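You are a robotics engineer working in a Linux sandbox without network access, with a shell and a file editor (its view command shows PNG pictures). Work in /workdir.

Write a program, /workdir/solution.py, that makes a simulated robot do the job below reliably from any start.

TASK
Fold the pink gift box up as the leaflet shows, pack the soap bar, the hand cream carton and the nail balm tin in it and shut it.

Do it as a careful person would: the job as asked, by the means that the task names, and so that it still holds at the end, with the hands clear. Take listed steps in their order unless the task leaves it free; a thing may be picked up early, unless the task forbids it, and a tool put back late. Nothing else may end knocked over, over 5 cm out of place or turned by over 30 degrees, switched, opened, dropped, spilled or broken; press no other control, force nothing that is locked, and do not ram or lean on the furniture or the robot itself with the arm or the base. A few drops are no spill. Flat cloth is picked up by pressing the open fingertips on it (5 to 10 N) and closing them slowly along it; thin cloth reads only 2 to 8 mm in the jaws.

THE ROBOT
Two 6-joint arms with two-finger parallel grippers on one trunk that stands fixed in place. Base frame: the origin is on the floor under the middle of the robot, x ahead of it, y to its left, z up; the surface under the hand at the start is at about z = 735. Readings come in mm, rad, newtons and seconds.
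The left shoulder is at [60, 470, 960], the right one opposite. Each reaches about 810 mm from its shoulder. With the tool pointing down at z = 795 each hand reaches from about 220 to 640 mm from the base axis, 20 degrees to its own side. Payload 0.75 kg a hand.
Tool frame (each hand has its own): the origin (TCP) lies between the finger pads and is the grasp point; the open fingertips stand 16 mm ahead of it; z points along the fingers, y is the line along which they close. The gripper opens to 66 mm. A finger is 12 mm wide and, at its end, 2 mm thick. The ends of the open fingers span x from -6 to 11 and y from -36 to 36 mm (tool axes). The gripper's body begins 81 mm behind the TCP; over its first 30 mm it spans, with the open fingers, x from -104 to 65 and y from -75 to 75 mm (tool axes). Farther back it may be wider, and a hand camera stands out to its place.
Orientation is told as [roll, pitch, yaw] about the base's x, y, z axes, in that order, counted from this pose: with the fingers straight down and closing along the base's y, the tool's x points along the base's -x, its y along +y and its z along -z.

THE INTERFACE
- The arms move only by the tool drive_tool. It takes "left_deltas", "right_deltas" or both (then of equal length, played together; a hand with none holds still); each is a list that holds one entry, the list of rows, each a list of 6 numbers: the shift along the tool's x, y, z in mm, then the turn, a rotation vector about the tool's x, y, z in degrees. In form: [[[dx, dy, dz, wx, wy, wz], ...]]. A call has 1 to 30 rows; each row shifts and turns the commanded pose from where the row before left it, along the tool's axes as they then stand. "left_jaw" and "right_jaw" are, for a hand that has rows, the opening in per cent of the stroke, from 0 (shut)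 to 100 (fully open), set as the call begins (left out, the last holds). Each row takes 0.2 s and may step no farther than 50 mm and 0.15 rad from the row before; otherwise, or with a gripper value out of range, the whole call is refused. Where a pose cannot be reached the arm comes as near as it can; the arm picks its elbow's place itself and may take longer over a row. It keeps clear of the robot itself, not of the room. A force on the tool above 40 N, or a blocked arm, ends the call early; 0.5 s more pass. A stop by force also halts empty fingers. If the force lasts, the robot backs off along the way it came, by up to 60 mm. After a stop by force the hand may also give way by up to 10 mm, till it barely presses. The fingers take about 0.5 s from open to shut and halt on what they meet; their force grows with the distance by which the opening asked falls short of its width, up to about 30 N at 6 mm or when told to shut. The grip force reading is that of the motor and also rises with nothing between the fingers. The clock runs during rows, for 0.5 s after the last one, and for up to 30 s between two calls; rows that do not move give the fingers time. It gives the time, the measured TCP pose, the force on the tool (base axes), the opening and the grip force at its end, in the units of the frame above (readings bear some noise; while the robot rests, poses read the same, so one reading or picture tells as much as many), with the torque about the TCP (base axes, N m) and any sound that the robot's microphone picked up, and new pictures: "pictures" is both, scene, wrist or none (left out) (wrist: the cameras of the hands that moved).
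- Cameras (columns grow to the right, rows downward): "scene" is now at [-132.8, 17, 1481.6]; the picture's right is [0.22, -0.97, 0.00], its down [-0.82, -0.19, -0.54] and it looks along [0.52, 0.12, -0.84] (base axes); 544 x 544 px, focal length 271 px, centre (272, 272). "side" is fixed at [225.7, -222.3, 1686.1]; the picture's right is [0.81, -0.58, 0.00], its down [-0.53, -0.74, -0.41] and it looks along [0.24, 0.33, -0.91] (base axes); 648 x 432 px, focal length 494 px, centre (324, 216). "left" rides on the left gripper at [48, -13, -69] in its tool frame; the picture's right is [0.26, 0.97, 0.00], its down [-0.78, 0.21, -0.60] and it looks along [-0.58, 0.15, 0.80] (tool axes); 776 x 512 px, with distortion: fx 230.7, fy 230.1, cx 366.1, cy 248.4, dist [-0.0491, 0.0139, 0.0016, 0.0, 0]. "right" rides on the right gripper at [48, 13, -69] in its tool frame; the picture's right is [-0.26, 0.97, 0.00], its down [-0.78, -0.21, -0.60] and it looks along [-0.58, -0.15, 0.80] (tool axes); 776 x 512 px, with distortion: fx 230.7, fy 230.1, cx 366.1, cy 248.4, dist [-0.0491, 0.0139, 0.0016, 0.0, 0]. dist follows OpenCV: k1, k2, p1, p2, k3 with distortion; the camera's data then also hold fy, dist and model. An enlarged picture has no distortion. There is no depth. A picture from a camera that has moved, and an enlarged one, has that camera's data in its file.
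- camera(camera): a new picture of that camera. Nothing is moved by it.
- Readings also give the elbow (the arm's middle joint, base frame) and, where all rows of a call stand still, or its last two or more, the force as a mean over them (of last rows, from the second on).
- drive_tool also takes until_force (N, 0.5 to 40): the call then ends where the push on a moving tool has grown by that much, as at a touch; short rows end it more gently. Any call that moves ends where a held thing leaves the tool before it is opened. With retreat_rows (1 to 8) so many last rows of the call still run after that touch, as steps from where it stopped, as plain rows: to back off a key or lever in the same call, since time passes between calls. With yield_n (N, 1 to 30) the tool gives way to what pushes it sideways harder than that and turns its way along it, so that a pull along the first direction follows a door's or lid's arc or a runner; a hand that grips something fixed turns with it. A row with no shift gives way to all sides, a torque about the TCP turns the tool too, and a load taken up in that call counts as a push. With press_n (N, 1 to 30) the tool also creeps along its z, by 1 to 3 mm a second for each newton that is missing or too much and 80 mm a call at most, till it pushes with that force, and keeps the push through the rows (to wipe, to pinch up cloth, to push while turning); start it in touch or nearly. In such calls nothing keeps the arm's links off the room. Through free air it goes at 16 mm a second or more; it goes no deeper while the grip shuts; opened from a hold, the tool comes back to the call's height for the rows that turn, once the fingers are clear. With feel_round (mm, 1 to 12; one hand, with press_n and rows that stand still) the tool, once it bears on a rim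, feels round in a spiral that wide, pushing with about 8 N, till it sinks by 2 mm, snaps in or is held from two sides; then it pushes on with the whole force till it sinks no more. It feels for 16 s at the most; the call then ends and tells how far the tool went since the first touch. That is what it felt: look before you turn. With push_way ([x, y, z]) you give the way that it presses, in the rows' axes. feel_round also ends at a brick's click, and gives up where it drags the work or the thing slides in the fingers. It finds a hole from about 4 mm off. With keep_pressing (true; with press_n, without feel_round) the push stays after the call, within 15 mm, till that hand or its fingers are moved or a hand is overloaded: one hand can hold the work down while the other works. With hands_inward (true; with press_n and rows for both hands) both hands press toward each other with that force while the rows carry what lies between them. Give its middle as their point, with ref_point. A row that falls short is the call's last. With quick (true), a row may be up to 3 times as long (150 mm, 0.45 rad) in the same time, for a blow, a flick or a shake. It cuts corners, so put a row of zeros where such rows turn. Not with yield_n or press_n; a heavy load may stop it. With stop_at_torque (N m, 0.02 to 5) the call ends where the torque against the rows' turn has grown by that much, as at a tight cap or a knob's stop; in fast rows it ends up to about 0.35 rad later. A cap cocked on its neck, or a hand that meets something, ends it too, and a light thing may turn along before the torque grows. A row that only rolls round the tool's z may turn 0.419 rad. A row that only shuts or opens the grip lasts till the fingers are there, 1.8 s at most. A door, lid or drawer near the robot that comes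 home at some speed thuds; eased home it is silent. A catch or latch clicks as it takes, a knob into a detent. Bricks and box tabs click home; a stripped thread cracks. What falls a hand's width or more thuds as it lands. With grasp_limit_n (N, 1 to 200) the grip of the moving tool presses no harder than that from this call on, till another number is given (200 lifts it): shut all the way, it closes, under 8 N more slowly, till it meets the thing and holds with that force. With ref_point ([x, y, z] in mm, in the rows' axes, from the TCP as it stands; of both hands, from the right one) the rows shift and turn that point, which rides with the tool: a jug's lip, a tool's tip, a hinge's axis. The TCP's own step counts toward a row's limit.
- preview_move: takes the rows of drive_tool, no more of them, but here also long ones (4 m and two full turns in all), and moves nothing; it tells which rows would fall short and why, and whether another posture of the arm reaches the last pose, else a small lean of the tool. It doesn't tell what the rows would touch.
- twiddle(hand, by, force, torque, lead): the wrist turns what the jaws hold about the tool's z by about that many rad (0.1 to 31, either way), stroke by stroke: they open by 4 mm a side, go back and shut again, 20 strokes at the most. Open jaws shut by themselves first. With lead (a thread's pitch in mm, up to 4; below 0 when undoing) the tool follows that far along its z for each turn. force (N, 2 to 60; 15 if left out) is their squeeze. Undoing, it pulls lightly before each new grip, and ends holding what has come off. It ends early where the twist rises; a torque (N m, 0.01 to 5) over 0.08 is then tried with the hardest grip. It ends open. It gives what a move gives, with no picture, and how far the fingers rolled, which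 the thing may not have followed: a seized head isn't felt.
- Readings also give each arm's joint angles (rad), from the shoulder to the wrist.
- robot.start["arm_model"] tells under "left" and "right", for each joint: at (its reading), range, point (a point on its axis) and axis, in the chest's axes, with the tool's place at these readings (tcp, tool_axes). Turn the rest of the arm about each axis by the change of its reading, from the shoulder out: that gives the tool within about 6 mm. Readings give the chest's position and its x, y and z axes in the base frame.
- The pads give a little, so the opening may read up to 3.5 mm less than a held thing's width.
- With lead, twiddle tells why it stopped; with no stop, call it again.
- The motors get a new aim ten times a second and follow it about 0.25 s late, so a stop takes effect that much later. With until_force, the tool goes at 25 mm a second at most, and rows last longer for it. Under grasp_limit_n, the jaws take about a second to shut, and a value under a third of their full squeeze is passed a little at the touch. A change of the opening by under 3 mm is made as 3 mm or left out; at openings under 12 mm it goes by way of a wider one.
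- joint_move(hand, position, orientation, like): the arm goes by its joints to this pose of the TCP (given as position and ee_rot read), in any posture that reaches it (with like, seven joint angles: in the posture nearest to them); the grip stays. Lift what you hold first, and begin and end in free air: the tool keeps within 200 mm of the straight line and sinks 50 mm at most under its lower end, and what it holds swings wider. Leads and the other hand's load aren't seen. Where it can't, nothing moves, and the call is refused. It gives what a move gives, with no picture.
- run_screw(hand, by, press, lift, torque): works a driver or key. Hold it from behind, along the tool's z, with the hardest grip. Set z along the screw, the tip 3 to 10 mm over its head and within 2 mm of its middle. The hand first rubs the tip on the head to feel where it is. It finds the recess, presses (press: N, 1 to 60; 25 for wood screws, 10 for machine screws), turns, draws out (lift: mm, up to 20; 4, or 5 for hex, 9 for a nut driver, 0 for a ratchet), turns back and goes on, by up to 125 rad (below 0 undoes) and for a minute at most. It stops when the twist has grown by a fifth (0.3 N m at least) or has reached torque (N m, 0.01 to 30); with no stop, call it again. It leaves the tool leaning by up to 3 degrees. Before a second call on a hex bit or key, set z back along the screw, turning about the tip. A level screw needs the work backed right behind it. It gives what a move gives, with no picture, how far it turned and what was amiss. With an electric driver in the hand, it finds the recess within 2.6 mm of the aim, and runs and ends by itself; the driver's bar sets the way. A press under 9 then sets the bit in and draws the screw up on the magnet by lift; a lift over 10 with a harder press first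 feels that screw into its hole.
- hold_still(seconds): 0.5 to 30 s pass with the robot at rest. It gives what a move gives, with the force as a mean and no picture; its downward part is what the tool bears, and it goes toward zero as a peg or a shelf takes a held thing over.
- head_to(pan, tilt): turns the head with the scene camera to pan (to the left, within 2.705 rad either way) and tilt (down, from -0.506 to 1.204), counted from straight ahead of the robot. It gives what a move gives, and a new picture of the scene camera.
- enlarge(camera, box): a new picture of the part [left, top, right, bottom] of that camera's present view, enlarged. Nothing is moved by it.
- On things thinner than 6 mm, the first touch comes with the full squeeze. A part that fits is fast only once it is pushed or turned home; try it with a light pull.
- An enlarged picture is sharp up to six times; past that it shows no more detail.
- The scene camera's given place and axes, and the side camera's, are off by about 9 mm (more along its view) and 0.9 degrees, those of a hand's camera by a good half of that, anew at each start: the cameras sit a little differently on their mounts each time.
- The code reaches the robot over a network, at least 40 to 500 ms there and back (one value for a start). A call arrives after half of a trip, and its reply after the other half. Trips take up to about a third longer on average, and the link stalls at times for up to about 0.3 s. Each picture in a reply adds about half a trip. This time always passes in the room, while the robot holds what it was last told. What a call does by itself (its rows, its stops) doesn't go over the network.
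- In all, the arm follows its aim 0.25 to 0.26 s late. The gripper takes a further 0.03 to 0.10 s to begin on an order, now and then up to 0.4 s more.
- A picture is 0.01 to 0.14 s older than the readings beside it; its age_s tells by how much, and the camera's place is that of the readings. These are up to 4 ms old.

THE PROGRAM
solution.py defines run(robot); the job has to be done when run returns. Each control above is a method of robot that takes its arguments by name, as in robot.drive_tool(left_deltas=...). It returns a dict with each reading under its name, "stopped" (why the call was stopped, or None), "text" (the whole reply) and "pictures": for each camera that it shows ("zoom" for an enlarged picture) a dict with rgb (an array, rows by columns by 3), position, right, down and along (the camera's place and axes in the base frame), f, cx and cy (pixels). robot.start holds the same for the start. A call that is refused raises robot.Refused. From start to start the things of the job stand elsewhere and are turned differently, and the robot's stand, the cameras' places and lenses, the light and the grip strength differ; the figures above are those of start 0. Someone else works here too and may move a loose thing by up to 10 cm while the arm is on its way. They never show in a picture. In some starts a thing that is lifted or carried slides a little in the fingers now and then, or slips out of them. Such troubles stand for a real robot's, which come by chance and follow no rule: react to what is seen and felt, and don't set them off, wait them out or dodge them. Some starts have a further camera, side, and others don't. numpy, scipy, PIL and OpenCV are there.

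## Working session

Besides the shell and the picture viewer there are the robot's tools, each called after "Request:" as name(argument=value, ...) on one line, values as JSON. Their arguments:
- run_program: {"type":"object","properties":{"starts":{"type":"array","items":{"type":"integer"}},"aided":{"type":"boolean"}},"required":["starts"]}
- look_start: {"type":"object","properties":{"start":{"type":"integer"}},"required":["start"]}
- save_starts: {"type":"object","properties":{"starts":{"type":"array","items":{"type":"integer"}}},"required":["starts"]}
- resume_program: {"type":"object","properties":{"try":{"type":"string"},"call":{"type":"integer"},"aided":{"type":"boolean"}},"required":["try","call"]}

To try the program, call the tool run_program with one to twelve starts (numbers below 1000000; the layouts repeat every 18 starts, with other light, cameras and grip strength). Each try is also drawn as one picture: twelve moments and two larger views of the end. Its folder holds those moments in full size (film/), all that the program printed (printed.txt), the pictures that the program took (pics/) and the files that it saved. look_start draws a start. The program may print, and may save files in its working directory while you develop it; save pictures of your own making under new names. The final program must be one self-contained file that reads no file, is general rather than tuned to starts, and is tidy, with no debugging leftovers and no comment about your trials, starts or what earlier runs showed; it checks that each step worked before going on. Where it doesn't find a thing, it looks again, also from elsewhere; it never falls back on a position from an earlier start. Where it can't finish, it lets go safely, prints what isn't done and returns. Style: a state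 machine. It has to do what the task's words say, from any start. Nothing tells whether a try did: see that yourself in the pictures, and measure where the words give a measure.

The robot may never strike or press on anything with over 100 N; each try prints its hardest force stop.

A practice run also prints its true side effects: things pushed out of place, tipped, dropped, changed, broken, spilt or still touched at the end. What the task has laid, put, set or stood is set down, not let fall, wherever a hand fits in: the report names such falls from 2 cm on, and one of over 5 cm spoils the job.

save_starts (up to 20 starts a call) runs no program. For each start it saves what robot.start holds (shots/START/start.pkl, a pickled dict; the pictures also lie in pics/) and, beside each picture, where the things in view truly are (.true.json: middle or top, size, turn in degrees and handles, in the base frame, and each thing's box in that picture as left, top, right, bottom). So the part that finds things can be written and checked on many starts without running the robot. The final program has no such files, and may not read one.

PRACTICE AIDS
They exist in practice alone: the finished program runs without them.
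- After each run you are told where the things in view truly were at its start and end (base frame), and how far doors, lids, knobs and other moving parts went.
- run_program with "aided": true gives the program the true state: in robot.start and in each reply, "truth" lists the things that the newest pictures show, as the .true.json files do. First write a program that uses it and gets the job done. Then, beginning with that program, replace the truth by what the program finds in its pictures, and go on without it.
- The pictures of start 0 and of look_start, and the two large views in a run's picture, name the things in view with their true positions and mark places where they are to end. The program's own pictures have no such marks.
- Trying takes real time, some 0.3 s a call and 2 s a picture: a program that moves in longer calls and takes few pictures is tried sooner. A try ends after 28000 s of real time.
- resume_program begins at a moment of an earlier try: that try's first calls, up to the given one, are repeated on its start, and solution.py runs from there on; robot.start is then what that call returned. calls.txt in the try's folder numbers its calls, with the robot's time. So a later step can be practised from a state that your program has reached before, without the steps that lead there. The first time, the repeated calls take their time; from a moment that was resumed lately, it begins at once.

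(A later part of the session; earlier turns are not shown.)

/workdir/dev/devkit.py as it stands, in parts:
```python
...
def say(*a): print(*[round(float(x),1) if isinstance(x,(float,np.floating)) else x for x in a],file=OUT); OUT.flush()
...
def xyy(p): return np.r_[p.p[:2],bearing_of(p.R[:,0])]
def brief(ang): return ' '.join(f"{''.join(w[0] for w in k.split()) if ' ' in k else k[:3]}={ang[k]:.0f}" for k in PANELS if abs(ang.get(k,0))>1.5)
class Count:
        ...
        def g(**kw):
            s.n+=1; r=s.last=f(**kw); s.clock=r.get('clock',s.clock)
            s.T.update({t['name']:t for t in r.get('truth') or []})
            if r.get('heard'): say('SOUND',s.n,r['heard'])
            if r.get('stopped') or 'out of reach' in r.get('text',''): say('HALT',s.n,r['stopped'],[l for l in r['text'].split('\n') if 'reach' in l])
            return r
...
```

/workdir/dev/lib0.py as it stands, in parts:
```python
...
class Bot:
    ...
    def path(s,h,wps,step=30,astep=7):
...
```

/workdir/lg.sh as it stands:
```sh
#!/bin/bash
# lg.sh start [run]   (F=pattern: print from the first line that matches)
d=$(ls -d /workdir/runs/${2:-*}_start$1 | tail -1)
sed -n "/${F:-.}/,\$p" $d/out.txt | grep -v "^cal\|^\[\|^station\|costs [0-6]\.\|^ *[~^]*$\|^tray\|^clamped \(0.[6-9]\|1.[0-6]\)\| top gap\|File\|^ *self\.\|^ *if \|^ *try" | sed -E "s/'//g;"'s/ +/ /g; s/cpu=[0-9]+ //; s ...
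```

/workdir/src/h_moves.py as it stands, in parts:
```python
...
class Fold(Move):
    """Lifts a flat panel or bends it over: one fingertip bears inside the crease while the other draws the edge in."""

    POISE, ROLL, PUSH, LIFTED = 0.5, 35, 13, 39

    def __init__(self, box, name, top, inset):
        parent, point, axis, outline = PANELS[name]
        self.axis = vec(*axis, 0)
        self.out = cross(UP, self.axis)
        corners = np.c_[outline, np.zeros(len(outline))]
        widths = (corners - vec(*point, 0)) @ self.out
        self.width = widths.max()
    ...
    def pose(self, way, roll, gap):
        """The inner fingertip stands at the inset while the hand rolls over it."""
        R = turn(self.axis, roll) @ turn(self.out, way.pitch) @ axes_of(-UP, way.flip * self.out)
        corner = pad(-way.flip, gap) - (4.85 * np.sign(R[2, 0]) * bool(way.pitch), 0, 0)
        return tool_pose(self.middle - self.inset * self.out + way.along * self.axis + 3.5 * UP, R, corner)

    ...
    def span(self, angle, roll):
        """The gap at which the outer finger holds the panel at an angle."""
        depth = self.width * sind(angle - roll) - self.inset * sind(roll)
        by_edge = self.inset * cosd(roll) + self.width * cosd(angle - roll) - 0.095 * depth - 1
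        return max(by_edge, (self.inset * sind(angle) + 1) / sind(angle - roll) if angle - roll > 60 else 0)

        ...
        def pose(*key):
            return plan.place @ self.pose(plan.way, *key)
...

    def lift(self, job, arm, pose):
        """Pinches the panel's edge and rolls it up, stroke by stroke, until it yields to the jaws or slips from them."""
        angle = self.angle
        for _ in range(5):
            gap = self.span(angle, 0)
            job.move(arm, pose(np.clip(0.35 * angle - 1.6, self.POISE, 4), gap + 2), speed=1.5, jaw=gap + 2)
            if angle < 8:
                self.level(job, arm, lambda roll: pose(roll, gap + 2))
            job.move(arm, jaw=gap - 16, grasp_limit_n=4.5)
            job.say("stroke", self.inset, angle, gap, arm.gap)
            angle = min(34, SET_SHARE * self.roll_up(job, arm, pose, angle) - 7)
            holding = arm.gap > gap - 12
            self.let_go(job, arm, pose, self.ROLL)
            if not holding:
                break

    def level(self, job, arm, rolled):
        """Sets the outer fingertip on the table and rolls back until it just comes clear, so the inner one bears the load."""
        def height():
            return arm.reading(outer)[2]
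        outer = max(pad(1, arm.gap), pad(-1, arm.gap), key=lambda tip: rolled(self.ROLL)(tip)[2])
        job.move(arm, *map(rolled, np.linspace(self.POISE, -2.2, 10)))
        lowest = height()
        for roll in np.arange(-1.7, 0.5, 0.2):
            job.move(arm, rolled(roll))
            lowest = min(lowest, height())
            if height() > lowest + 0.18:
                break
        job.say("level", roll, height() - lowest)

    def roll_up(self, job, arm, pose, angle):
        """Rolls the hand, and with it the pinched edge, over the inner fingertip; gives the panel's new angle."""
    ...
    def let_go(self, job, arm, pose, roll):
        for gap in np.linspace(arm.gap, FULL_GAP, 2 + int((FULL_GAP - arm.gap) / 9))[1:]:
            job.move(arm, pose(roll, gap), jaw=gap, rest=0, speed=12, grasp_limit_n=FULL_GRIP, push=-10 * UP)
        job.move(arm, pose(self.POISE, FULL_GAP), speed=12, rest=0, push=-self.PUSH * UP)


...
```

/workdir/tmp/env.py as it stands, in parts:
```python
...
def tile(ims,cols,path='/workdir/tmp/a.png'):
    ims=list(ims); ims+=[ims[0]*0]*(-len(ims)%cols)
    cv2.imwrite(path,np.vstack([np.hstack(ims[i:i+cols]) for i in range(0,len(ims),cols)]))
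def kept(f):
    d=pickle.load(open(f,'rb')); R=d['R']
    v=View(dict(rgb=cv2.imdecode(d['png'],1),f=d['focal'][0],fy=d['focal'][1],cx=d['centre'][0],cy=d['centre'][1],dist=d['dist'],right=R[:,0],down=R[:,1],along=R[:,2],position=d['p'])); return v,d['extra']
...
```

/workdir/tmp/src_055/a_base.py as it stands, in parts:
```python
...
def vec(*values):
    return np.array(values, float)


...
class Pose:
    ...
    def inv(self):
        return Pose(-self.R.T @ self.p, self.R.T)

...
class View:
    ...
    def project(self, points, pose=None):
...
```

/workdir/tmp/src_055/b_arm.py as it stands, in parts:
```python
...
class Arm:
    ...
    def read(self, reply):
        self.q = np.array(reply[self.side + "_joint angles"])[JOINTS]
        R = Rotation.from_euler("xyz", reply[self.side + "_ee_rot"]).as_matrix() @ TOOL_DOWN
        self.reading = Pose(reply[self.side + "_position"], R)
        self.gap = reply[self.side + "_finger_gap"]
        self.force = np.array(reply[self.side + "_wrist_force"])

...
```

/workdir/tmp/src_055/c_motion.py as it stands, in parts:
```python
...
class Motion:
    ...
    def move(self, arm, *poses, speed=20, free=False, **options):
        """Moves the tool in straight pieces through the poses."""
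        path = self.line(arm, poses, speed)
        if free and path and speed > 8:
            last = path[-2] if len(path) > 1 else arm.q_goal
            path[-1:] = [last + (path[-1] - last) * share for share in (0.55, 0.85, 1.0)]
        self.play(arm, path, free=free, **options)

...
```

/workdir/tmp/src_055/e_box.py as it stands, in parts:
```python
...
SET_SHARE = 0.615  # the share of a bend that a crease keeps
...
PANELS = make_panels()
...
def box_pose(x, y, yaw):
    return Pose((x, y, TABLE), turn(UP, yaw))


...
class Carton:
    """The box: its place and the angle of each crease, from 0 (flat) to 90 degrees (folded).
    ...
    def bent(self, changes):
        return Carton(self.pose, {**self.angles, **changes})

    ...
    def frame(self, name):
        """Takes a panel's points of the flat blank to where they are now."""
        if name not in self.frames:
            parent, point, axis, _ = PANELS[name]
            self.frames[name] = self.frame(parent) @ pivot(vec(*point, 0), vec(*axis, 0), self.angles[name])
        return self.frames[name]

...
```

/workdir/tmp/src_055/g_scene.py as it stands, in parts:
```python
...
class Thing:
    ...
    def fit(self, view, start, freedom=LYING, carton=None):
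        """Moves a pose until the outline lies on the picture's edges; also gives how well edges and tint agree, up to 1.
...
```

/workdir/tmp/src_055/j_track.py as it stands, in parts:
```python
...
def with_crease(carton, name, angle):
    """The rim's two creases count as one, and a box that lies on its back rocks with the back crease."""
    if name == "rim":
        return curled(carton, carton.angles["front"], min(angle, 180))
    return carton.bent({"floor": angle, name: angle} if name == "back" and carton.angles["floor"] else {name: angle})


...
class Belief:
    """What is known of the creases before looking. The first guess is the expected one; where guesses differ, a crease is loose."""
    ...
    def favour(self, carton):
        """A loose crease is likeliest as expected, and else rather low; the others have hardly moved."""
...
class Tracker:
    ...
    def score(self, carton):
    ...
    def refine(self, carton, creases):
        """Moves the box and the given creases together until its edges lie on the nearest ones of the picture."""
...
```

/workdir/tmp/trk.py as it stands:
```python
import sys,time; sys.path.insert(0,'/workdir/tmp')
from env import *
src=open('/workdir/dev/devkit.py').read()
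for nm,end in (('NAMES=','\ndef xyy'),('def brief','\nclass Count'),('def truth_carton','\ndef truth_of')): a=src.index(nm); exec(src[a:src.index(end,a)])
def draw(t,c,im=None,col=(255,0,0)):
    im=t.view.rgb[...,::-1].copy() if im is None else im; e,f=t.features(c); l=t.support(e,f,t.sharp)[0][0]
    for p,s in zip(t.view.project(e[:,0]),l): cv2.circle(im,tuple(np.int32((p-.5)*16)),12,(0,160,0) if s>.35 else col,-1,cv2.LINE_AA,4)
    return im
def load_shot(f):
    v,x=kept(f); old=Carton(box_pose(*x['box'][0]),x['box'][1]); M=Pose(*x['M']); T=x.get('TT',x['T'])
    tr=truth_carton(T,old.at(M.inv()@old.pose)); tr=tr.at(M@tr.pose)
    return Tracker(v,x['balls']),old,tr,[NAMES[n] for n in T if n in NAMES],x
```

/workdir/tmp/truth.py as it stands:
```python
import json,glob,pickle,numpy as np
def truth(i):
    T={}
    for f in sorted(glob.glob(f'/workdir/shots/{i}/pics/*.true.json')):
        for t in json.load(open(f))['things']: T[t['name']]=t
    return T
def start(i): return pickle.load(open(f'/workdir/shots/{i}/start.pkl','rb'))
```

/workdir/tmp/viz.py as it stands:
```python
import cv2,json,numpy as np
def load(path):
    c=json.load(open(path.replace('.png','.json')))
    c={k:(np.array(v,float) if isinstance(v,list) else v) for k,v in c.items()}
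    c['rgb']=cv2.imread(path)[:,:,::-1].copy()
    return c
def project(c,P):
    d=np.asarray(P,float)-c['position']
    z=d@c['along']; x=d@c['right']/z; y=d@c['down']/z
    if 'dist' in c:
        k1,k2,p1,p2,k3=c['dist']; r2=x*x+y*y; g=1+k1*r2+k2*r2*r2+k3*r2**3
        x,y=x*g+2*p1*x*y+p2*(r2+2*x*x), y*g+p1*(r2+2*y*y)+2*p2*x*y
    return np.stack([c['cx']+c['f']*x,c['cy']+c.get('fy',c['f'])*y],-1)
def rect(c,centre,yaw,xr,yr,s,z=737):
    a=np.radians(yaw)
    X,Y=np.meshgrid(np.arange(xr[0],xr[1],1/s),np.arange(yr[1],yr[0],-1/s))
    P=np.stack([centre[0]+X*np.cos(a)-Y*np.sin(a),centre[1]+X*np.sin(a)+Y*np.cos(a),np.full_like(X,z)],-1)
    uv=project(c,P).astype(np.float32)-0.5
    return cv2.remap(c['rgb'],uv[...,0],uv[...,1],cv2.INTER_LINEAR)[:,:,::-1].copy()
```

```bash
cd /workdir && sed -n '/def score/,$p' src/j_track.py; sed -n '/def tracker/,$p' src/k_watch.py
```

```text
    def score(self, carton):
        edges, faces = self.features(carton)
        if min(len(edges), len(faces)) < 5:
            return -np.inf
        lines, pinks = self.support(edges, faces, self.sharp)
        seen = unit(edges[:, 0] - self.eye) * np.linalg.norm(carton.pose.p - self.eye)
        crowd = np.maximum(0, 1 - cdist(seen, seen) / 5).sum(1)
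        return ((lines - 0.2) / crowd).sum() + 0.3 * (pinks - 1).sum()

    def agreement(self, carton):
        """The share of the expected edges that the picture shows."""
        edges, faces = self.features(carton)
        return (self.support(edges, faces, self.sharp)[0] > 0.35).mean() if min(len(edges), len(faces)) > 20 else 0.0

    def slide(self, carton, reach=24, step=4):
        """The best place on a grid of shifts and turns; a turn counts by its way 150 mm from the middle."""
        edges, faces = self.features(carton)
        steps = np.arange(-reach, reach + 1, step)
        shifts, best = np.array(list(product(steps, steps, [0]))), (-np.inf, Pose())
        for way in steps if min(len(edges), len(faces)) > 20 else ():
            spin = pivot(edges[:, 0].mean(0), UP, np.degrees(way / 150))
            lines, pinks = self.support(spin(edges[::3]) + shifts[:, None, None], spin(faces[::5]) + shifts[:, None], self.soft)
            scores = lines.mean(1) + 0.3 * pinks.mean(1)
            best = max(best, (scores.max(), spin.shifted(shifts[scores.argmax()])), key=lambda fit: fit[0])
        return carton.at(best[1] @ carton.pose)

    def best(self, cartons, belief):
        return max(cartons, key=lambda carton: self.score(carton) + belief.favour(carton))

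    def bend(self, carton, name, reach, belief):
        """The box with the best angle of one crease."""
        angles = crease_of(carton, name) + np.arange(-reach, reach + 1, 2)
        angles = [angle for angle in angles if -30 * ("ear" in name) <= angle <= 180] + [crease_of(belief.expected, name)]
        return self.best([with_crease(carton, name, angle) for angle in angles], belief)

    def refine(self, carton, creases):
        """Moves the box and the given creases together until its edges lie on the nearest ones of the picture."""
        def changed(x):
            moved = carton.at(carton.pose.nudged(vec(x[0], x[1], 0, 0, 0, x[2] / 150)))
            for name, turned in zip(creases, x[3:]):
                moved = with_crease(moved, name, crease_of(carton, name) + turned)
            return moved
        x = np.zeros(3 + len(creases))
        for radius in (6, 3, 2):
            edges = self.edges(changed(x))
            seen, uv = self.visible(changed(x), edges), self.view.project(edges)
            normals, offsets = unit(uv[:, 1] - uv[:, 0] + 1e-9)[:, ::-1] * (1, -1), np.arange(-radius - 0.5, radius + 0.6, 0.5)
            strength, shift = steepest(self.along(edges[:, None], self.sharp, offsets[:, None] * normals[:, None]), offsets)
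            seen, targets = seen & (strength > 0.3), uv[:, 0] + shift[:, None] * normals

            def misfit(x):
                across = ((self.view.project(self.edges(changed(x))[:, 0]) - targets) * normals).sum(1)
                return np.r_[across[seen], x[:3] / 30, np.tile(x[3:] / 10, 8)]
            x = least_squares(misfit, x, loss="cauchy", f_scale=radius / 3, max_nfev=6).x
        return changed(x)

    def fit(self, guess, belief):
        """The box near a guess, though its loose creases may stand at any angle."""
        creases = belief.creases(guess)
        carton = self.refine(self.slide(guess), [])
        for name in creases:
            carton = self.bend(carton, name, 70, belief) if name in belief.loose else carton
        carton = self.refine(carton, creases)
        for name in creases:
            carton = self.bend(carton, name, 14, belief)
        return self.refine(carton, [])
    def tracker(self, carton, reach=250):
        points = carton.points()
        middle = np.maximum((points.min(0) + points.max(0)) / 2, (DECK_FRONT + 160, -np.inf, 0))
        return Tracker(self.zoom(middle, reach), [self.bulk(arm) for arm in self.arms.values()])

    def look(self):
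        """Finds the box again: as the last move should have left it, as it was before, or somewhere round there."""
        guesses = self.guesses or [self.carton]
        belief = Belief(guesses)
        for reach in (380, 380, 480):
            tracker = self.tracker(guesses[0])
            best = tracker.best([tracker.fit(guess, belief) for guess in guesses], belief)
            best = best.bent(LOCKED) if best.angles["front"] > 83 else best  # only the tabs can hold it that steep
            self.seen(tracker, best, guesses)
            if tracker.agreement(best) > 0.6:
                self.carton, self.guesses = best, []
                return
            tracker = self.tracker(guesses[0], reach)
            guesses = sorted((tracker.refine(tracker.slide(guess, reach / 3, reach / 48), []) for guess in guesses),
                             key=tracker.score, reverse=True)
        raise Trouble("the box can't be made out")

    def sight_blank(self, view):
        """A camera's pose in the frame of the flat blank with its weight, or None."""
        fits = [(box, *fit_flat(view, box, (30, 20, 12, 6, 3, 3))) for box in (self.carton.pose, find_blank(view)[0]) if box]
        box, pose, weight, count = max(fits, key=lambda fit: fit[3])
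        self.say([fit[3] for fit in fits])
        return (box.inv() @ pose, weight) if count > 60 else None

    def visit(self, arm, point, away, aside, roll):
        """Takes a hand to a viewpoint, or as near to it as it reaches well."""
        bearing = bearing_of(point - arm.pivots[1])
        ways = []
        for back in range(-60, 300, 30):
            R = turn(UP, bearing) @ turn((1, 0, 0), aside) @ turn((0, 1, 0), -away - back / 10) \
                @ turn(UP, arm.sign * roll) @ TOOL_DOWN
            pose = tool_pose(point - back * pointing(bearing), R)
            ways.append(Way([self.carton.pose.inv() @ pose], FULL_GAP, (back / 80) ** 2))
        plans = self.team(Move("look", ways, [Stage.of(self.box)], sides=[arm.side]), self.carton.pose)[1]
        for plan in plans:
            self.travel(arm, plan.path[0], FULL_GAP)
        return bool(plans)

    def fit_arms(self, sightings, guess):
        """Fits both arms' errors and the blank's place to the cameras' poses over the blank."""
        arms = list(self.arms.values())

        def unpack(x):
            box = guess.nudged(vec(20 * x[0], 20 * x[1], 0, 0, 0, 0.025 * x[2]))
            return box, dict(zip(arms, x[3:].reshape(2, -1) * ERROR_SPREAD))

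        def misfit(x):
            box, errors = unpack(x)
            return np.concatenate([weight @ arm.camera_pose(q, errors[arm]).twist_to(box @ pose)
                                   for arm, q, pose, weight in sightings] + [x])
        start = np.concatenate([guess.twist_to(self.carton.pose)[[0, 1, 5]] / (20, 20, 0.025)]
                               + [arm.errors / ERROR_SPREAD for arm in arms])
        fit = least_squares(misfit, start, loss="soft_l1", f_scale=2.0, max_nfev=10)
        box, errors = unpack(fit.x)
        self.carton = Carton(box)
        for arm in arms:
            arm.errors = errors[arm]
        return np.sqrt((fit.fun[:6 * len(sightings)].reshape(-1, 6) ** 2).mean(1))

    def calibrate(self):
        """Measures the arms and the scene camera against the flat blank; tells whether all of it agrees."""
        guess, sightings = self.carton.pose, []
        for arm in self.arms.values():
            greys = []
            for spot, *angles in VIEWPOINTS:
                view = self.visit(arm, self.carton.pose(vec(arm.sign, 1, 1) * spot), *angles) and self.glance(arm)
                sighting = view and self.sight_blank(view)
                if sighting:
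                    greys.append(find_grey(view))
                    arm.lens.grey = np.median(greys, axis=0)
                    sightings.append((arm, arm.q, *sighting))
                    misses = self.fit_arms(sightings, guess)
                    self.say("cal", arm.side, view.pose.twist_to(self.carton.pose @ sighting[0])[:3], misses)
            self.park(arm)
            if sightings and misses.max() > 3:
                del sightings[misses.argmax()]
                misses = self.fit_arms(sightings, guess)
            if sum(sighting[0] is arm for sighting in sightings) < 4:
                return False
        view = self.zoom(self.carton.pose((0, 70, 0)), 250)
        sighting = self.sight_blank(view)
        if sighting:
            self.head_error = self.carton.pose @ sighting[0] @ view.pose.inv()
        return bool(sighting) and misses.max() < 4
```

```bash
cd /workdir && sed -n '/^class Belief/,/^class Tracker/p' src/j_track.py; ls tmp/*.py dev/*.py | tr '\n' ' '; grep -l "look_" tmp/*.py dev/*.py *.py
```

```text
class Belief:
    """What is known of the creases before looking. The first guess is the expected one; where guesses differ, a crease is loose."""

    def __init__(self, guesses):
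        self.expected = guesses[0]
        self.loose = [name for name in CREASES if np.ptp([crease_of(guess, name) for guess in guesses]) > 1]

    def creases(self, carton):
        """The creases worth measuring: not those that were never bent, nor those that the tabs hold."""
        angles = carton.angles
        return [name for name in CREASES if not (angles["front"] == 90 and name in LOCKED)
                and (name in self.loose or angles[PANELS[name][0] if "ear" in name else name] > 8)]

    def favour(self, carton):
        """A loose crease is likeliest as expected, and else rather low; the others have hardly moved."""
        total = 0.0
        for name in CREASES:
            angle = crease_of(carton, name)
            off = angle - crease_of(self.expected, name)
            total += 5 * np.exp(-(off / 12) ** 2) - angle / 25 if name in self.loose else -1.5 * np.log1p((off / 6) ** 2)
        return total


class Tracker:
dev/devkit.py dev/e1.py dev/e2.py dev/e3.py dev/e4.py dev/e5.py dev/fake.py dev/kin.py dev/lib0.py dev/prim.py dev/sub.py tmp/an1.py tmp/an2.py tmp/an3.py tmp/an4.py tmp/an5.py tmp/an6.py tmp/an7.py tmp/c1.py tmp/chk.py tmp/ed.py tmp/env.py tmp/fing.py tmp/flat.py tmp/g1.py tmp/g10.py tmp/g11.py tmp/g12.py tmp/g2.py tmp/g3.py tmp/g4.py tmp/g5.py tmp/g6.py tmp/g7.py tmp/g8.py tmp/g9.py tmp/lay.py tmp/lay2.py tmp/lay3.py tmp/r1.py tmp/snaps.py tmp/strokes.py tmp/t1.py tmp/t2.py tmp/t3.py tmp/t4.py tmp/t5.py tmp/t6.py tmp/trk.py tmp/truth.py tmp/viz.py tmp/g2.py
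tmp/g3.py
tmp/g4.py
tmp/g5.py
tmp/g9.py
tmp/r1.py
tmp/t1.py
tmp/t2.py
tmp/t5.py
tmp/t6.py
```

```bash
cd /workdir && cat tmp/env.py | cut -c1-220; cat tmp/t6.py | cut -c1-220; ls runs/054_start28/look_* | tail -5
```

```text
import sys,glob; sys.path.insert(0,'/workdir/tmp')
from truth import *
from viz import load,rect
for f in sorted(glob.glob('/workdir/src/[a-z]_*.py')): exec(compile(open(f).read(),f,'exec'))
np.set_printoptions(suppress=True,linewidth=200,precision=1)
POSES=np.load('/workdir/tmp/poses.npy')
def tpose(i): p=POSES[i%18]; return box_pose(p[0],p[1],np.degrees(p[2]))
def xyy(p): return np.r_[p.p[:2],np.degrees(np.arctan2(p.R[1,0],p.R[0,0]))]
def tile(ims,cols,path='/workdir/tmp/a.png'):
    ims=list(ims); ims+=[ims[0]*0]*(-len(ims)%cols)
    cv2.imwrite(path,np.vstack([np.hstack(ims[i:i+cols]) for i in range(0,len(ims),cols)]))
def kept(f):
    d=pickle.load(open(f,'rb')); R=d['R']
    v=View(dict(rgb=cv2.imdecode(d['png'],1),f=d['focal'][0],fy=d['focal'][1],cx=d['centre'][0],cy=d['centre'][1],dist=d['dist'],right=R[:,0],down=R[:,1],along=R[:,2],position=d['p'])); return v,d['extra']
def draw_layout(l,polys=(),tag=''):
    b=l['brink']; im=np.where(b[...,None]>0,255,(120,170,220)).astype(np.uint8)[::-1,::-1]; im=cv2.resize(im,None,fx=1.2,fy=1.2,interpolation=0).copy()
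    def px(P): P=np.asarray(P); return np.c_[(800-P[:,1])*0.3,(1000-P[:,0])*0.3].astype(np.int32)
    def poly(P,c): cv2.polylines(im,[px(P)],True,c,1)
    poly([(190,-700),(190,700)],(0,0,0)); poly(box_pose(*l['box'])(np.c_[OUTLINE,0*OUTLINE[:,0]]),(0,0,255))
    poly(box_pose(*l['easel'])([(-210,0,0),(210,0,0),(210,193,0),(-210,193,0)]),(90,90,90))
    for g in make_gifts()+[Tray()]: poly(box_pose(*l['things'][g.name])(g.corners[:20]),(0,140,0))
    for P,c in polys: poly(P,c)
    for y in (-200,0,200,400): cv2.circle(im,tuple(px([(190,y)])[0]),2+2*(y==0),(0,0,0),-1)
    im=im[60:275,45:375].copy(); cv2.putText(im,str(tag),(300,15),0,0.5,(255,0,0),1); im[0]=im[:,0]=0; return im
import sys; sys.path.insert(0,'/workdir/tmp')
from trk import *
from multiprocessing import Pool
def one(d):
    cur=None; out=[]
    for f in sorted(glob.glob(f'/workdir/runs/{d}/look_*')):
        t,old,tr,names,x=load_shot(f)
        G=[Carton(box_pose(*g[0]),g[1]) for g in x['guesses']]
        if cur:
            same={k:cur.angles[k] for k in PANELS if G[0].angles[k]==G[-1].angles[k]}
            G=[g.bent(same) for g in G]
        if 'shut' in x['what'] and len(G)==2: G+=[G[1].bent({'back':52,'lid':a}) for a in (5,30,50)]
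        B=Belief(G); t0=time.process_time()
        b=t.best([t.fit(g,B) for g in G],B); b=b.bent(LOCKED) if b.angles['front']>83 else b; cur=b
        e=xyy(tr.pose.inv()@b.pose); da=brief({k:dd for k in names if abs(dd:=b.angles[k]-tr.angles[k])>4})
        if np.abs(e).max()>1.5 or da: out.append(f"{f[-8:-4]} {x['what'][-14:]} {t.agreement(b):.2f} {e} {da}")
    return '\n'.join([d]+out)
if __name__=='__main__':
    for r in Pool(2).map(one,sys.argv[1:]): print(r)
runs/054_start28/look_0478.pkl
runs/054_start28/look_0516.pkl
runs/054_start28/look_0547.pkl
runs/054_start28/look_0590.pkl
runs/054_start28/look_0621.pkl
```

```bash
cd /workdir && cat tmp/trk.py | cut -c1-200; cat > tmp/t7.py <<'E'
import sys; sys.path.insert(0,'/workdir/tmp')
from trk import *
ims=[]
for f,name in (('054_start28/look_0516','right wing'),('054_start28/look_0590','right wing'),('054_start48/look_0413','rim')):
    t,old,tr,names,x=load_shot(f'/workdir/runs/{f}.pkl'); b=Carton(box_pose(*x['best'][0]),x['best'][1])
    print(brief(tr.angles),'|',[(a,round(t.score(with_crease(b,name,a))-t.score(b),1)) for a in range(5,66,6)])
    im=t.view.rgb[...,::-1].copy(); im=cv2.resize(im,None,fx=2,fy=2)
    pn=name if name!='rim' else 'inner'
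    for c,col in ((b,(255,0,0)),(b.bent(tr.angles),(0,200,0))):
        o=np.array(PANELS[pn][3]); uv=t.view.project(c.frame(pn)(np.c_[o,0*o[:,0]]))*2
        for p in uv: cv2.circle(im,tuple(p.astype(int)),2,col,-1)
    u,v=uv.mean(0).astype(int); ims.append(cv2.getRectSubPix(im,(400,400),(float(u),float(v))))
tile(ims,3)
E
python3 tmp/t7.py | sed 's/np.float64//g'
```

```text
import sys,time; sys.path.insert(0,'/workdir/tmp')
from env import *
src=open('/workdir/dev/devkit.py').read()
for nm,end in (('NAMES=','\ndef xyy'),('def brief','\nclass Count'),('def truth_carton','\ndef truth_of')): a=src.index(nm); exec(src[a:src.index(end,a)])
def draw(t,c,im=None,col=(255,0,0)):
    im=t.view.rgb[...,::-1].copy() if im is None else im; e,f=t.features(c); l=t.support(e,f,t.sharp)[0][0]
    for p,s in zip(t.view.project(e[:,0]),l): cv2.circle(im,tuple(np.int32((p-.5)*16)),12,(0,160,0) if s>.35 else col,-1,cv2.LINE_AA,4)
    return im
def load_shot(f):
    v,x=kept(f); old=Carton(box_pose(*x['box'][0]),x['box'][1]); M=Pose(*x['M']); T=x.get('TT',x['T'])
    tr=truth_carton(T,old.at(M.inv()@old.pose)); tr=tr.at(M@tr.pose)
    return Tracker(v,x['balls']),old,tr,[NAMES[n] for n in T if n in NAMES],x
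flo=36 fro=90 rim=88 inn=92 bac=36 lef=90 lfe=90 lbe=85 lw=96 rig=90 rfe=90 rbe=87 rw=34 | [(5, (-18.9)), (11, (-16.5)), (17, (-13.0)), (23, (-8.4)), (29, (0.7)), (35, (0.5)), (41, (0.2)), (47, (-0.1)), (53, (-1.3)), (59, (-6.7)), (65, (-9.3))]
flo=35 fro=90 rim=88 inn=92 bac=35 lef=90 lfe=90 lbe=85 lw=96 rig=90 rfe=90 rbe=87 rw=23 | [(5, (-7.7)), (11, (-5.0)), (17, (1.9)), (23, (3.1)), (29, (0.5)), (35, (-0.5)), (41, (-0.8)), (47, (-0.0)), (53, (0.6)), (59, (-1.0)), (65, (-7.8))]
fro=37 rim=52 lef=90 lfe=86 lbe=87 rig=84 rfe=91 rbe=88 | [(5, (-16.0)), (11, (-23.6)), (17, (-18.6)), (23, (-20.8)), (29, (-22.5)), (35, (-23.6)), (41, (-20.9)), (47, (-24.6)), (53, (-38.4)), (59, (-39.9)), (65, (-38.5))]
```

View /workdir/tmp/a.png

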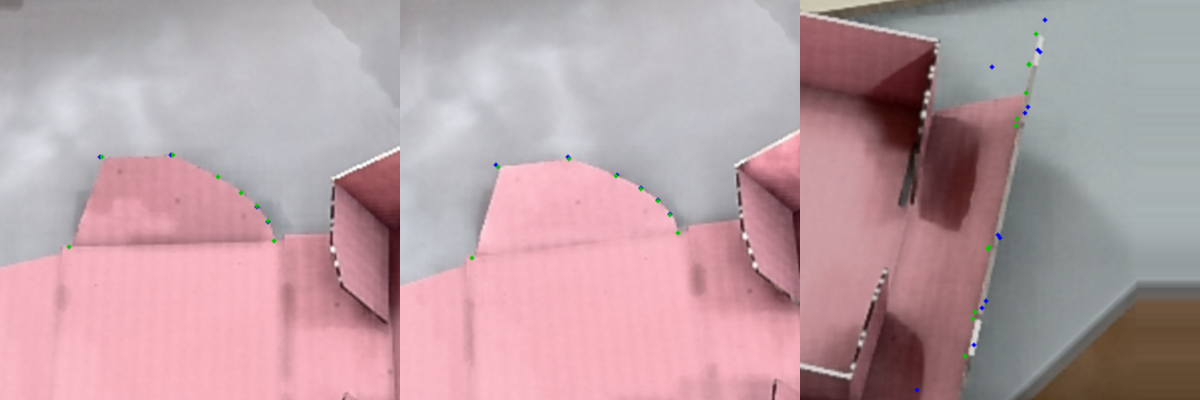

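```bash
cd /workdir && python3 - <<'E'
import sys,re; sys.path.insert(0,'dev'); from sub import sub
f='src/h_moves.py'; s=open(f).read()
a=s.index('    def lift(self'); b=s.index('    def level(self')
s=s[:a]+'''    def lift(self, job, arm, pose):
        """Pinches the panel's edge and rolls it up, stroke by stroke, until it is steep enough to yield to the jaws."""
        angle = self.angle
        for _ in range(6):
            gap = self.span(angle, 0)
            job.move(arm, pose(np.clip(0.35 * angle - 1.6, self.POISE, 4), gap + 3), speed=1.5, jaw=gap + 3,
                     grasp_limit_n=self.PINCH)
            if angle < 8:
                self.level(job, arm, lambda roll: pose(roll, gap + 3))
            job.move(arm, jaw=gap - 16, rest=2)
            job.say("stroke", self.inset, angle, gap, arm.gap)
            yielded = arm.gap < gap - 12
            angle = min(34, SET_SHARE * self.roll_up(job, arm, pose, angle) - 7)
            self.let_go(job, arm, pose, self.ROLL)
            if yielded:
                return
        job.guesses.reverse()

'''+s[b:]
s=s.replace("POISE, ROLL, PUSH, LIFTED = 0.5, 35, 13, 39","POISE, ROLL, LIFTED = 1.0, 35, 39\n    PUSH, PINCH = 13, 4.5")
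open(f,'w').write(s)
E
cat > tmp/t7.py <<'E'
import sys; sys.path.insert(0,'/workdir/tmp')
from trk import *
t,old,tr,names,x=load_shot(f'/workdir/runs/054_start48/look_0413.pkl'); b=Carton(box_pose(*x['best'][0]),x['best'][1])
G=[Carton(box_pose(*g[0]),g[1]) for g in x['guesses']]; B=Belief(G)
for c in [b,t.refine(tr,[])]+[t.fit(g,B) for g in G]: print(brief(c.angles)[:30],round(t.score(c),1),round(B.favour(c),1),xyy(tr.pose.inv()@c.pose))
E
python3 tmp/t7.py; F="fold the flap" W=150 ./lg.sh 42 054 | grep -v "^ *scene\|^ *hand" | tail -32
```

```text
fro=64 rim=2 lef=90 lfe=88 lbe 133.4 -3.2 [1.4 0.6 0.2]
fro=37 rim=52 lef=90 lfe=86 lb 117.7 3.0 [1.5 0.6 0.2]
fro=32 rim=59 lef=89 lfe=88 lb 124.3 -0.3 [1.7 0.6 0.3]
fro=64 rim=2 lef=90 lfe=88 lbe 133.4 -3.2 [1.4 0.6 0.2]
 -> [0.1 0 0] 0.83 | err [1 1.7 0.3] 
 790 shut lid left 2.6 [-20 237 74] [0 0]
 790 pin right 1.8 [75 -41 59] [-0.7 0]
 790 tuck flap in right 1.3 [20 -91 69] [0 0.3]
 upright gap 0.0 F [-0.4 -1.7 17.6]
 ajar gap 0.0 F [-0.1 -1 16.3]
 ready gap 59.5 F [-1.1 0.3 2.4]
 in gap 59.5 F [2 -4 -0.5]
 off gap 59.5 F [-2.4 3.1 -1.1]
 -> [0.1 -0 1] 0.84 bac=81 lid=52 fla=37 | err [0.9 2.3 0.1] 
search hand cream carton [320 70 126] 0.34
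search hand cream carton [780 434 90] 0.29
search hand cream carton [780 434 90] 0.29
search hand cream carton [772 430 132] 0.27
search hand cream carton [264 -102 42] 0.32
TROUBLE 855 hand cream carton is nowhere to be seen
 -> [-0.1 -0.6 -0] 0.81 | err [0.4 1.8 0.4] 
search hand cream carton [320 70 126] 0.34
search hand cream carton [780 434 90] 0.28
search hand cream carton [780 434 90] 0.28
search hand cream carton [312 -70 102] 0.30
search hand cream carton [268 -102 42] 0.32
TROUBLE 887 hand cream carton is nowhere to be seen
 -> [-0.2 -0.2 -0] 0.80 | err [0.3 1.6 0.3] 
search hand cream carton [348 54 12] 0.34
picks [inf inf []]
TROUBLE 894 no hand reaches hand cream carton
 -> [0 -0 0] 0.80 | err [0.3 1.6 0.4] 
search hand cream carton [348 54 12] 0.34
picks [inf inf []]
TROUBLE 900 no hand reaches hand cream carton
GIVING UP in pack_gifts
```

```bash
cd /workdir && F="fold the flap" W=150 ./lg.sh 42 054 | head -52 | grep -v "^ *hand\|picks" | cut -c1-110; ls runs/054_start42/film | tr '\n' ' '; ls runs/054_start42/ck_shut*; awk '$1+0>=790 && $1+0<=822' runs/054_start42/calls.txt | awk '{printf "%s:%d ",$1,$2}'
```

```text
 559 fold flap left 0.7 {0 0 1} [0 243 2] [0 -0]
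strokes(15.1) 59.4/59.0 54.5/58.2 49.2/52.0 49.2/48.5 49.2/42.0  -> [5.2 -6.8 2.3] 0.78 fla=42 |fla=10 lbe=-5
 603 fold flap left 3.6 {-30 12 1} [-35 235 3] [-0.2 -0]
 bent 22.6 24.7 gap 33.5 F [-7 2.9 20.8]
 -> [7.5 -13.4 2.1] 0.78 fla=37 | err [1.2 0.8 0.1] lbe=-6
 628 fold flap left 0.7 {0 0 1} [0 243 2] [0 -0]
strokes(15.5) 48.4/32.8  -> [0.3 1.9 0] 0.82 fla=48 | err [1.4 1.2 0.1] fla=-3 lbe=-6
 648 fold flap left 3.6 {-30 12 1} [-35 235 3] [-0.2 -0]
 bent 21.1 23.4 gap 23.5 F [-2.5 1.8 12.8]
 -> [0.4 1.5 0.1] 0.79 fla=64 | err [1.1 0.2 -0.1] lbe=-7
set box upright costs inf
 672 move box left 0.4 [-86 33 65] [0 -0.4]
 -> [0.1 -0.3 1] 0.82 |lbe=-7
 682 set box upright left 0.5 [-86 34 65] [0 -0.6]
 -> [4.8 2.4 -0.3] 0.79 | err [0.5 1.6 0.1] 
 692 pack hand cream carton right 2.4 [10 2 11] [0 0.3]
 gripped gap 28.0 F [-0 -5.6 0.9]
 seated gap 27.8 F [-0.1 -0.1 0.4]
 -> [-0 0 -0] 0.83 | err [0.5 1.6 0.1] 
 scene hand 0.98 in box [9.3 1.8 -90.8] err [2.3 0.4 -0.5] -0.0 0
 716 pack soap bar right 4.5 [-40 2 11] [-0.5 0]
 gripped gap 39.5 F [0.1 -0.2 0.2]
 seated gap 39.5 F [2.1 -3.6 0.9]
 -> [0.4 -0 0.1] 0.83 | err [0.8 1.6 0.2] 
 scene hand 0.79 in box [9.1 2.1 -90.8] err [2.6 0.4 -0.5] 0.1 0
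 scene soap 0.45 in box [-41.8 1.6 179.5] err [1 0.8 -0.5] 0.4 0
 740 pack nail balm tin right 2.3 [50 2 11] [-0.3 0]
 gripped gap 39.0 F [-0.5 -2.2 1]
 seated gap 39.0 F [1.3 -1.4 2.2]
 -> [0.2 -0 0.1] 0.83 | err [0.9 1.7 0.3] 
 scene hand 0.80 in box [9 2 -90.9] err [2.6 0.3 -0.5] 0.1 0
 scene soap 0.49 in box [-42.1 1.5 179.4] err [0.8 0.8 -0.5] 0.4 0
 scene nail 0.53 in box [58.7 0.8 173.3] err [2.1 1 -0.5] 0 0
 765 pack nail balm tin left 0.0 [50 2 11] [0.1 0]
 gripped gap 38.8 F [-2.3 0.3 2.5]
 seated gap 38.8 F [-3.5 -0.4 4.4]
 -> [0.1 0 0] 0.83 | err [1 1.7 0.3] 
 scene hand 0.74 in box [8.9 1.9 -90.8] err [2.5 0.2 -0.5] 0.2 0
 scene soap 0.49 in box [-42.2 1.5 179.5] err [0.9 0.8 -0.5] 0.5 0
 scene nail 0.82 in box [49 3.1 4.3] err [2.2 0.5 -0.5] 0 0
00_0s.png 01_55s.png 02_112s.png 03_181s.png 04_294s.png 05_465s.png 06_656s.png 07_861s.png 08_1068s.png 09_1321s.png 10_1626s.png 11_1942s.png runs/054_start42/ck_shut_lid_790.pkl
790:1742 791:1749 792:1750 793:1750 794:1752 795:1753 796:1755 797:1756 798:1757 799:1758 800:1759 801:1766 802:1766 803:1769 804:1774 805:1776 806:1779 807:1780 808:1781 809:1788 810:1795 811:1796 812:1798 813:1801 814:1803 815:1805 816:1807 817:1812 818:1815 819:1816 820:1827 821:1829 822:1830 
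```

```bash
cd /workdir && ls runs/054_start42/ | grep "_0[78]" | tr '\n' ' ' | cut -c1-900; cat > tmp/t8.py <<'E'
import sys; sys.path.insert(0,'/workdir/tmp')
from trk import *
ims=[]
for f in sys.argv[1:]:
    v,x=kept(f); c=box_pose(*x['box'][0]); u=v.project(c(vec(0,20,50)))
    ims.append(cv2.getRectSubPix(v.rgb[...,::-1].copy(),(380,380),tuple(map(float,u))))
tile(ims,3)
E
python3 tmp/t8.py $(ls runs/054_start42/look_07[89]* runs/054_start42/look_08[23]* | head -3)
```

```text
gift_0705.pkl gift_0716.pkl gift_0718.pkl gift_0728.pkl gift_0739.pkl gift_0740.pkl gift_0742.pkl gift_0752.pkl gift_0763.pkl gift_0764.pkl gift_0765.pkl gift_0768.pkl gift_0778.pkl gift_0788.pkl gift_0789.pkl gift_0790.pkl gift_0826.pkl gift_0827.pkl gift_0828.pkl gift_0829.pkl gift_0830.pkl gift_0834.pkl gift_0839.pkl gift_0844.pkl gift_0849.pkl gift_0854.pkl gift_0858.pkl gift_0859.pkl gift_0860.pkl gift_0861.pkl gift_0862.pkl gift_0866.pkl gift_0871.pkl gift_0876.pkl gift_0881.pkl gift_0886.pkl gift_0890.pkl gift_0891.pkl gift_0892.pkl gift_0893.pkl gift_0894.pkl gift_0897.pkl gift_0898.pkl gift_0899.pkl hover_0704.pkl hover_0727.pkl hover_0751.pkl hover_0777.pkl hover_0793.pkl hover_0802.pkl look_0714.pkl look_0737.pkl look_0761.pkl look_0786.pkl look_0824.pkl look_0856.pkl look_0888.pkl look_0895.pkl 
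```

View /workdir/tmp/a.png

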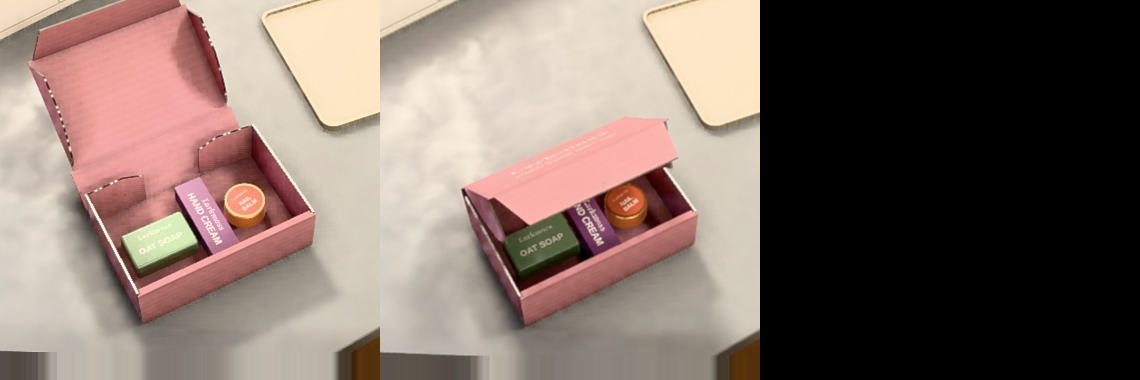

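```bash
cd /workdir && W=130 ./lg.sh 31 054 | grep -v "^ *hand\|picks\|scene\|search" | head -30; python3 - <<'E'
import sys,glob; sys.path.insert(0,'/workdir/tmp')
from trk import *
fs=sorted(glob.glob('/workdir/runs/054_start31/look_*')); print([f[-8:-4] for f in fs])
tile([cv2.resize(kept(f)[0].rgb[...,::-1],(380,380)) for f in fs[3:6]],3)
E
```

```text
 -> [-0.1 0.1 -0] 0.91 |
fold right costs 15.1
 50 fold right left 1.7 {0 -12 -1} [110 -5 3] [-0 -0.2]
strokes(9.5) 61.0/58.0 56.6/50.5 49.2/33.7  -> [-16.8 6.5 -6.2] 0.88 rig=3 |
fold right costs 22.5
 81 fold right left 1.4 {0 -12 -1} [110 -5 3] [-0 -0.2]
strokes(10.5) 61.6/60.3 56.6/49.4 50.2/49.4 50.2/34.9  -> [-19.9 6.8 -6.7] 0.89 rig=8 |
fold left costs 12.2
 120 fold left left 0.7 {0 12 1} [-110 -5 3] [0 -0.2]
strokes(7.8) 59.3/58.9 55.2/53.5 50.0/48.6 47.6/31.4  -> [1.1 1.2 -0.4] 0.84 lef=49 |
fold left costs 10.4
 157 fold left left 0.7 {0 12 1} [-91 -5 3] [0 -0.2]
 bent 26.1 15.5 gap 9.9 F [-3.2 -1.1 23.6]
 -> [-1.3 0.9 -0.4] 0.78 lef=87 |
fold right costs 24.4
 187 move box left 0.1 [-88 0 37] [0.1 -0.2]
 187 pin right 0.3 [273 140 9] [0 0]
 -> [4.1 -11.5 -7.4] 0.79 |
fold right costs 14.5
 205 move box left 0.1 [-89 0 37] [0.1 -0.2]
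 205 pin right 0.3 [283 147 9] [0 0]
 -> [4.5 -12.4 -6.8] 0.79 |
fold right costs 14.5
 223 move box left 0.1 [-90 0 37] [0.1 -0.2]
 223 pin right 0.3 [284 145 9] [0 0]
 -> [3.7 -12.2 -5.6] 0.81 |
fold right costs 12.5
 241 move box left 0.1 [-91 0 36] [0.1 -0.2]
 241 pin right 0.3 [288 139 9] [0 0]
 -> [2.7 -11.6 -5.9] 0.81 |
['0050', '0080', '0118', '0156', '0185', '0204', '0222', '0240', '0258', '0277', '0296', '0339', '0382']
```

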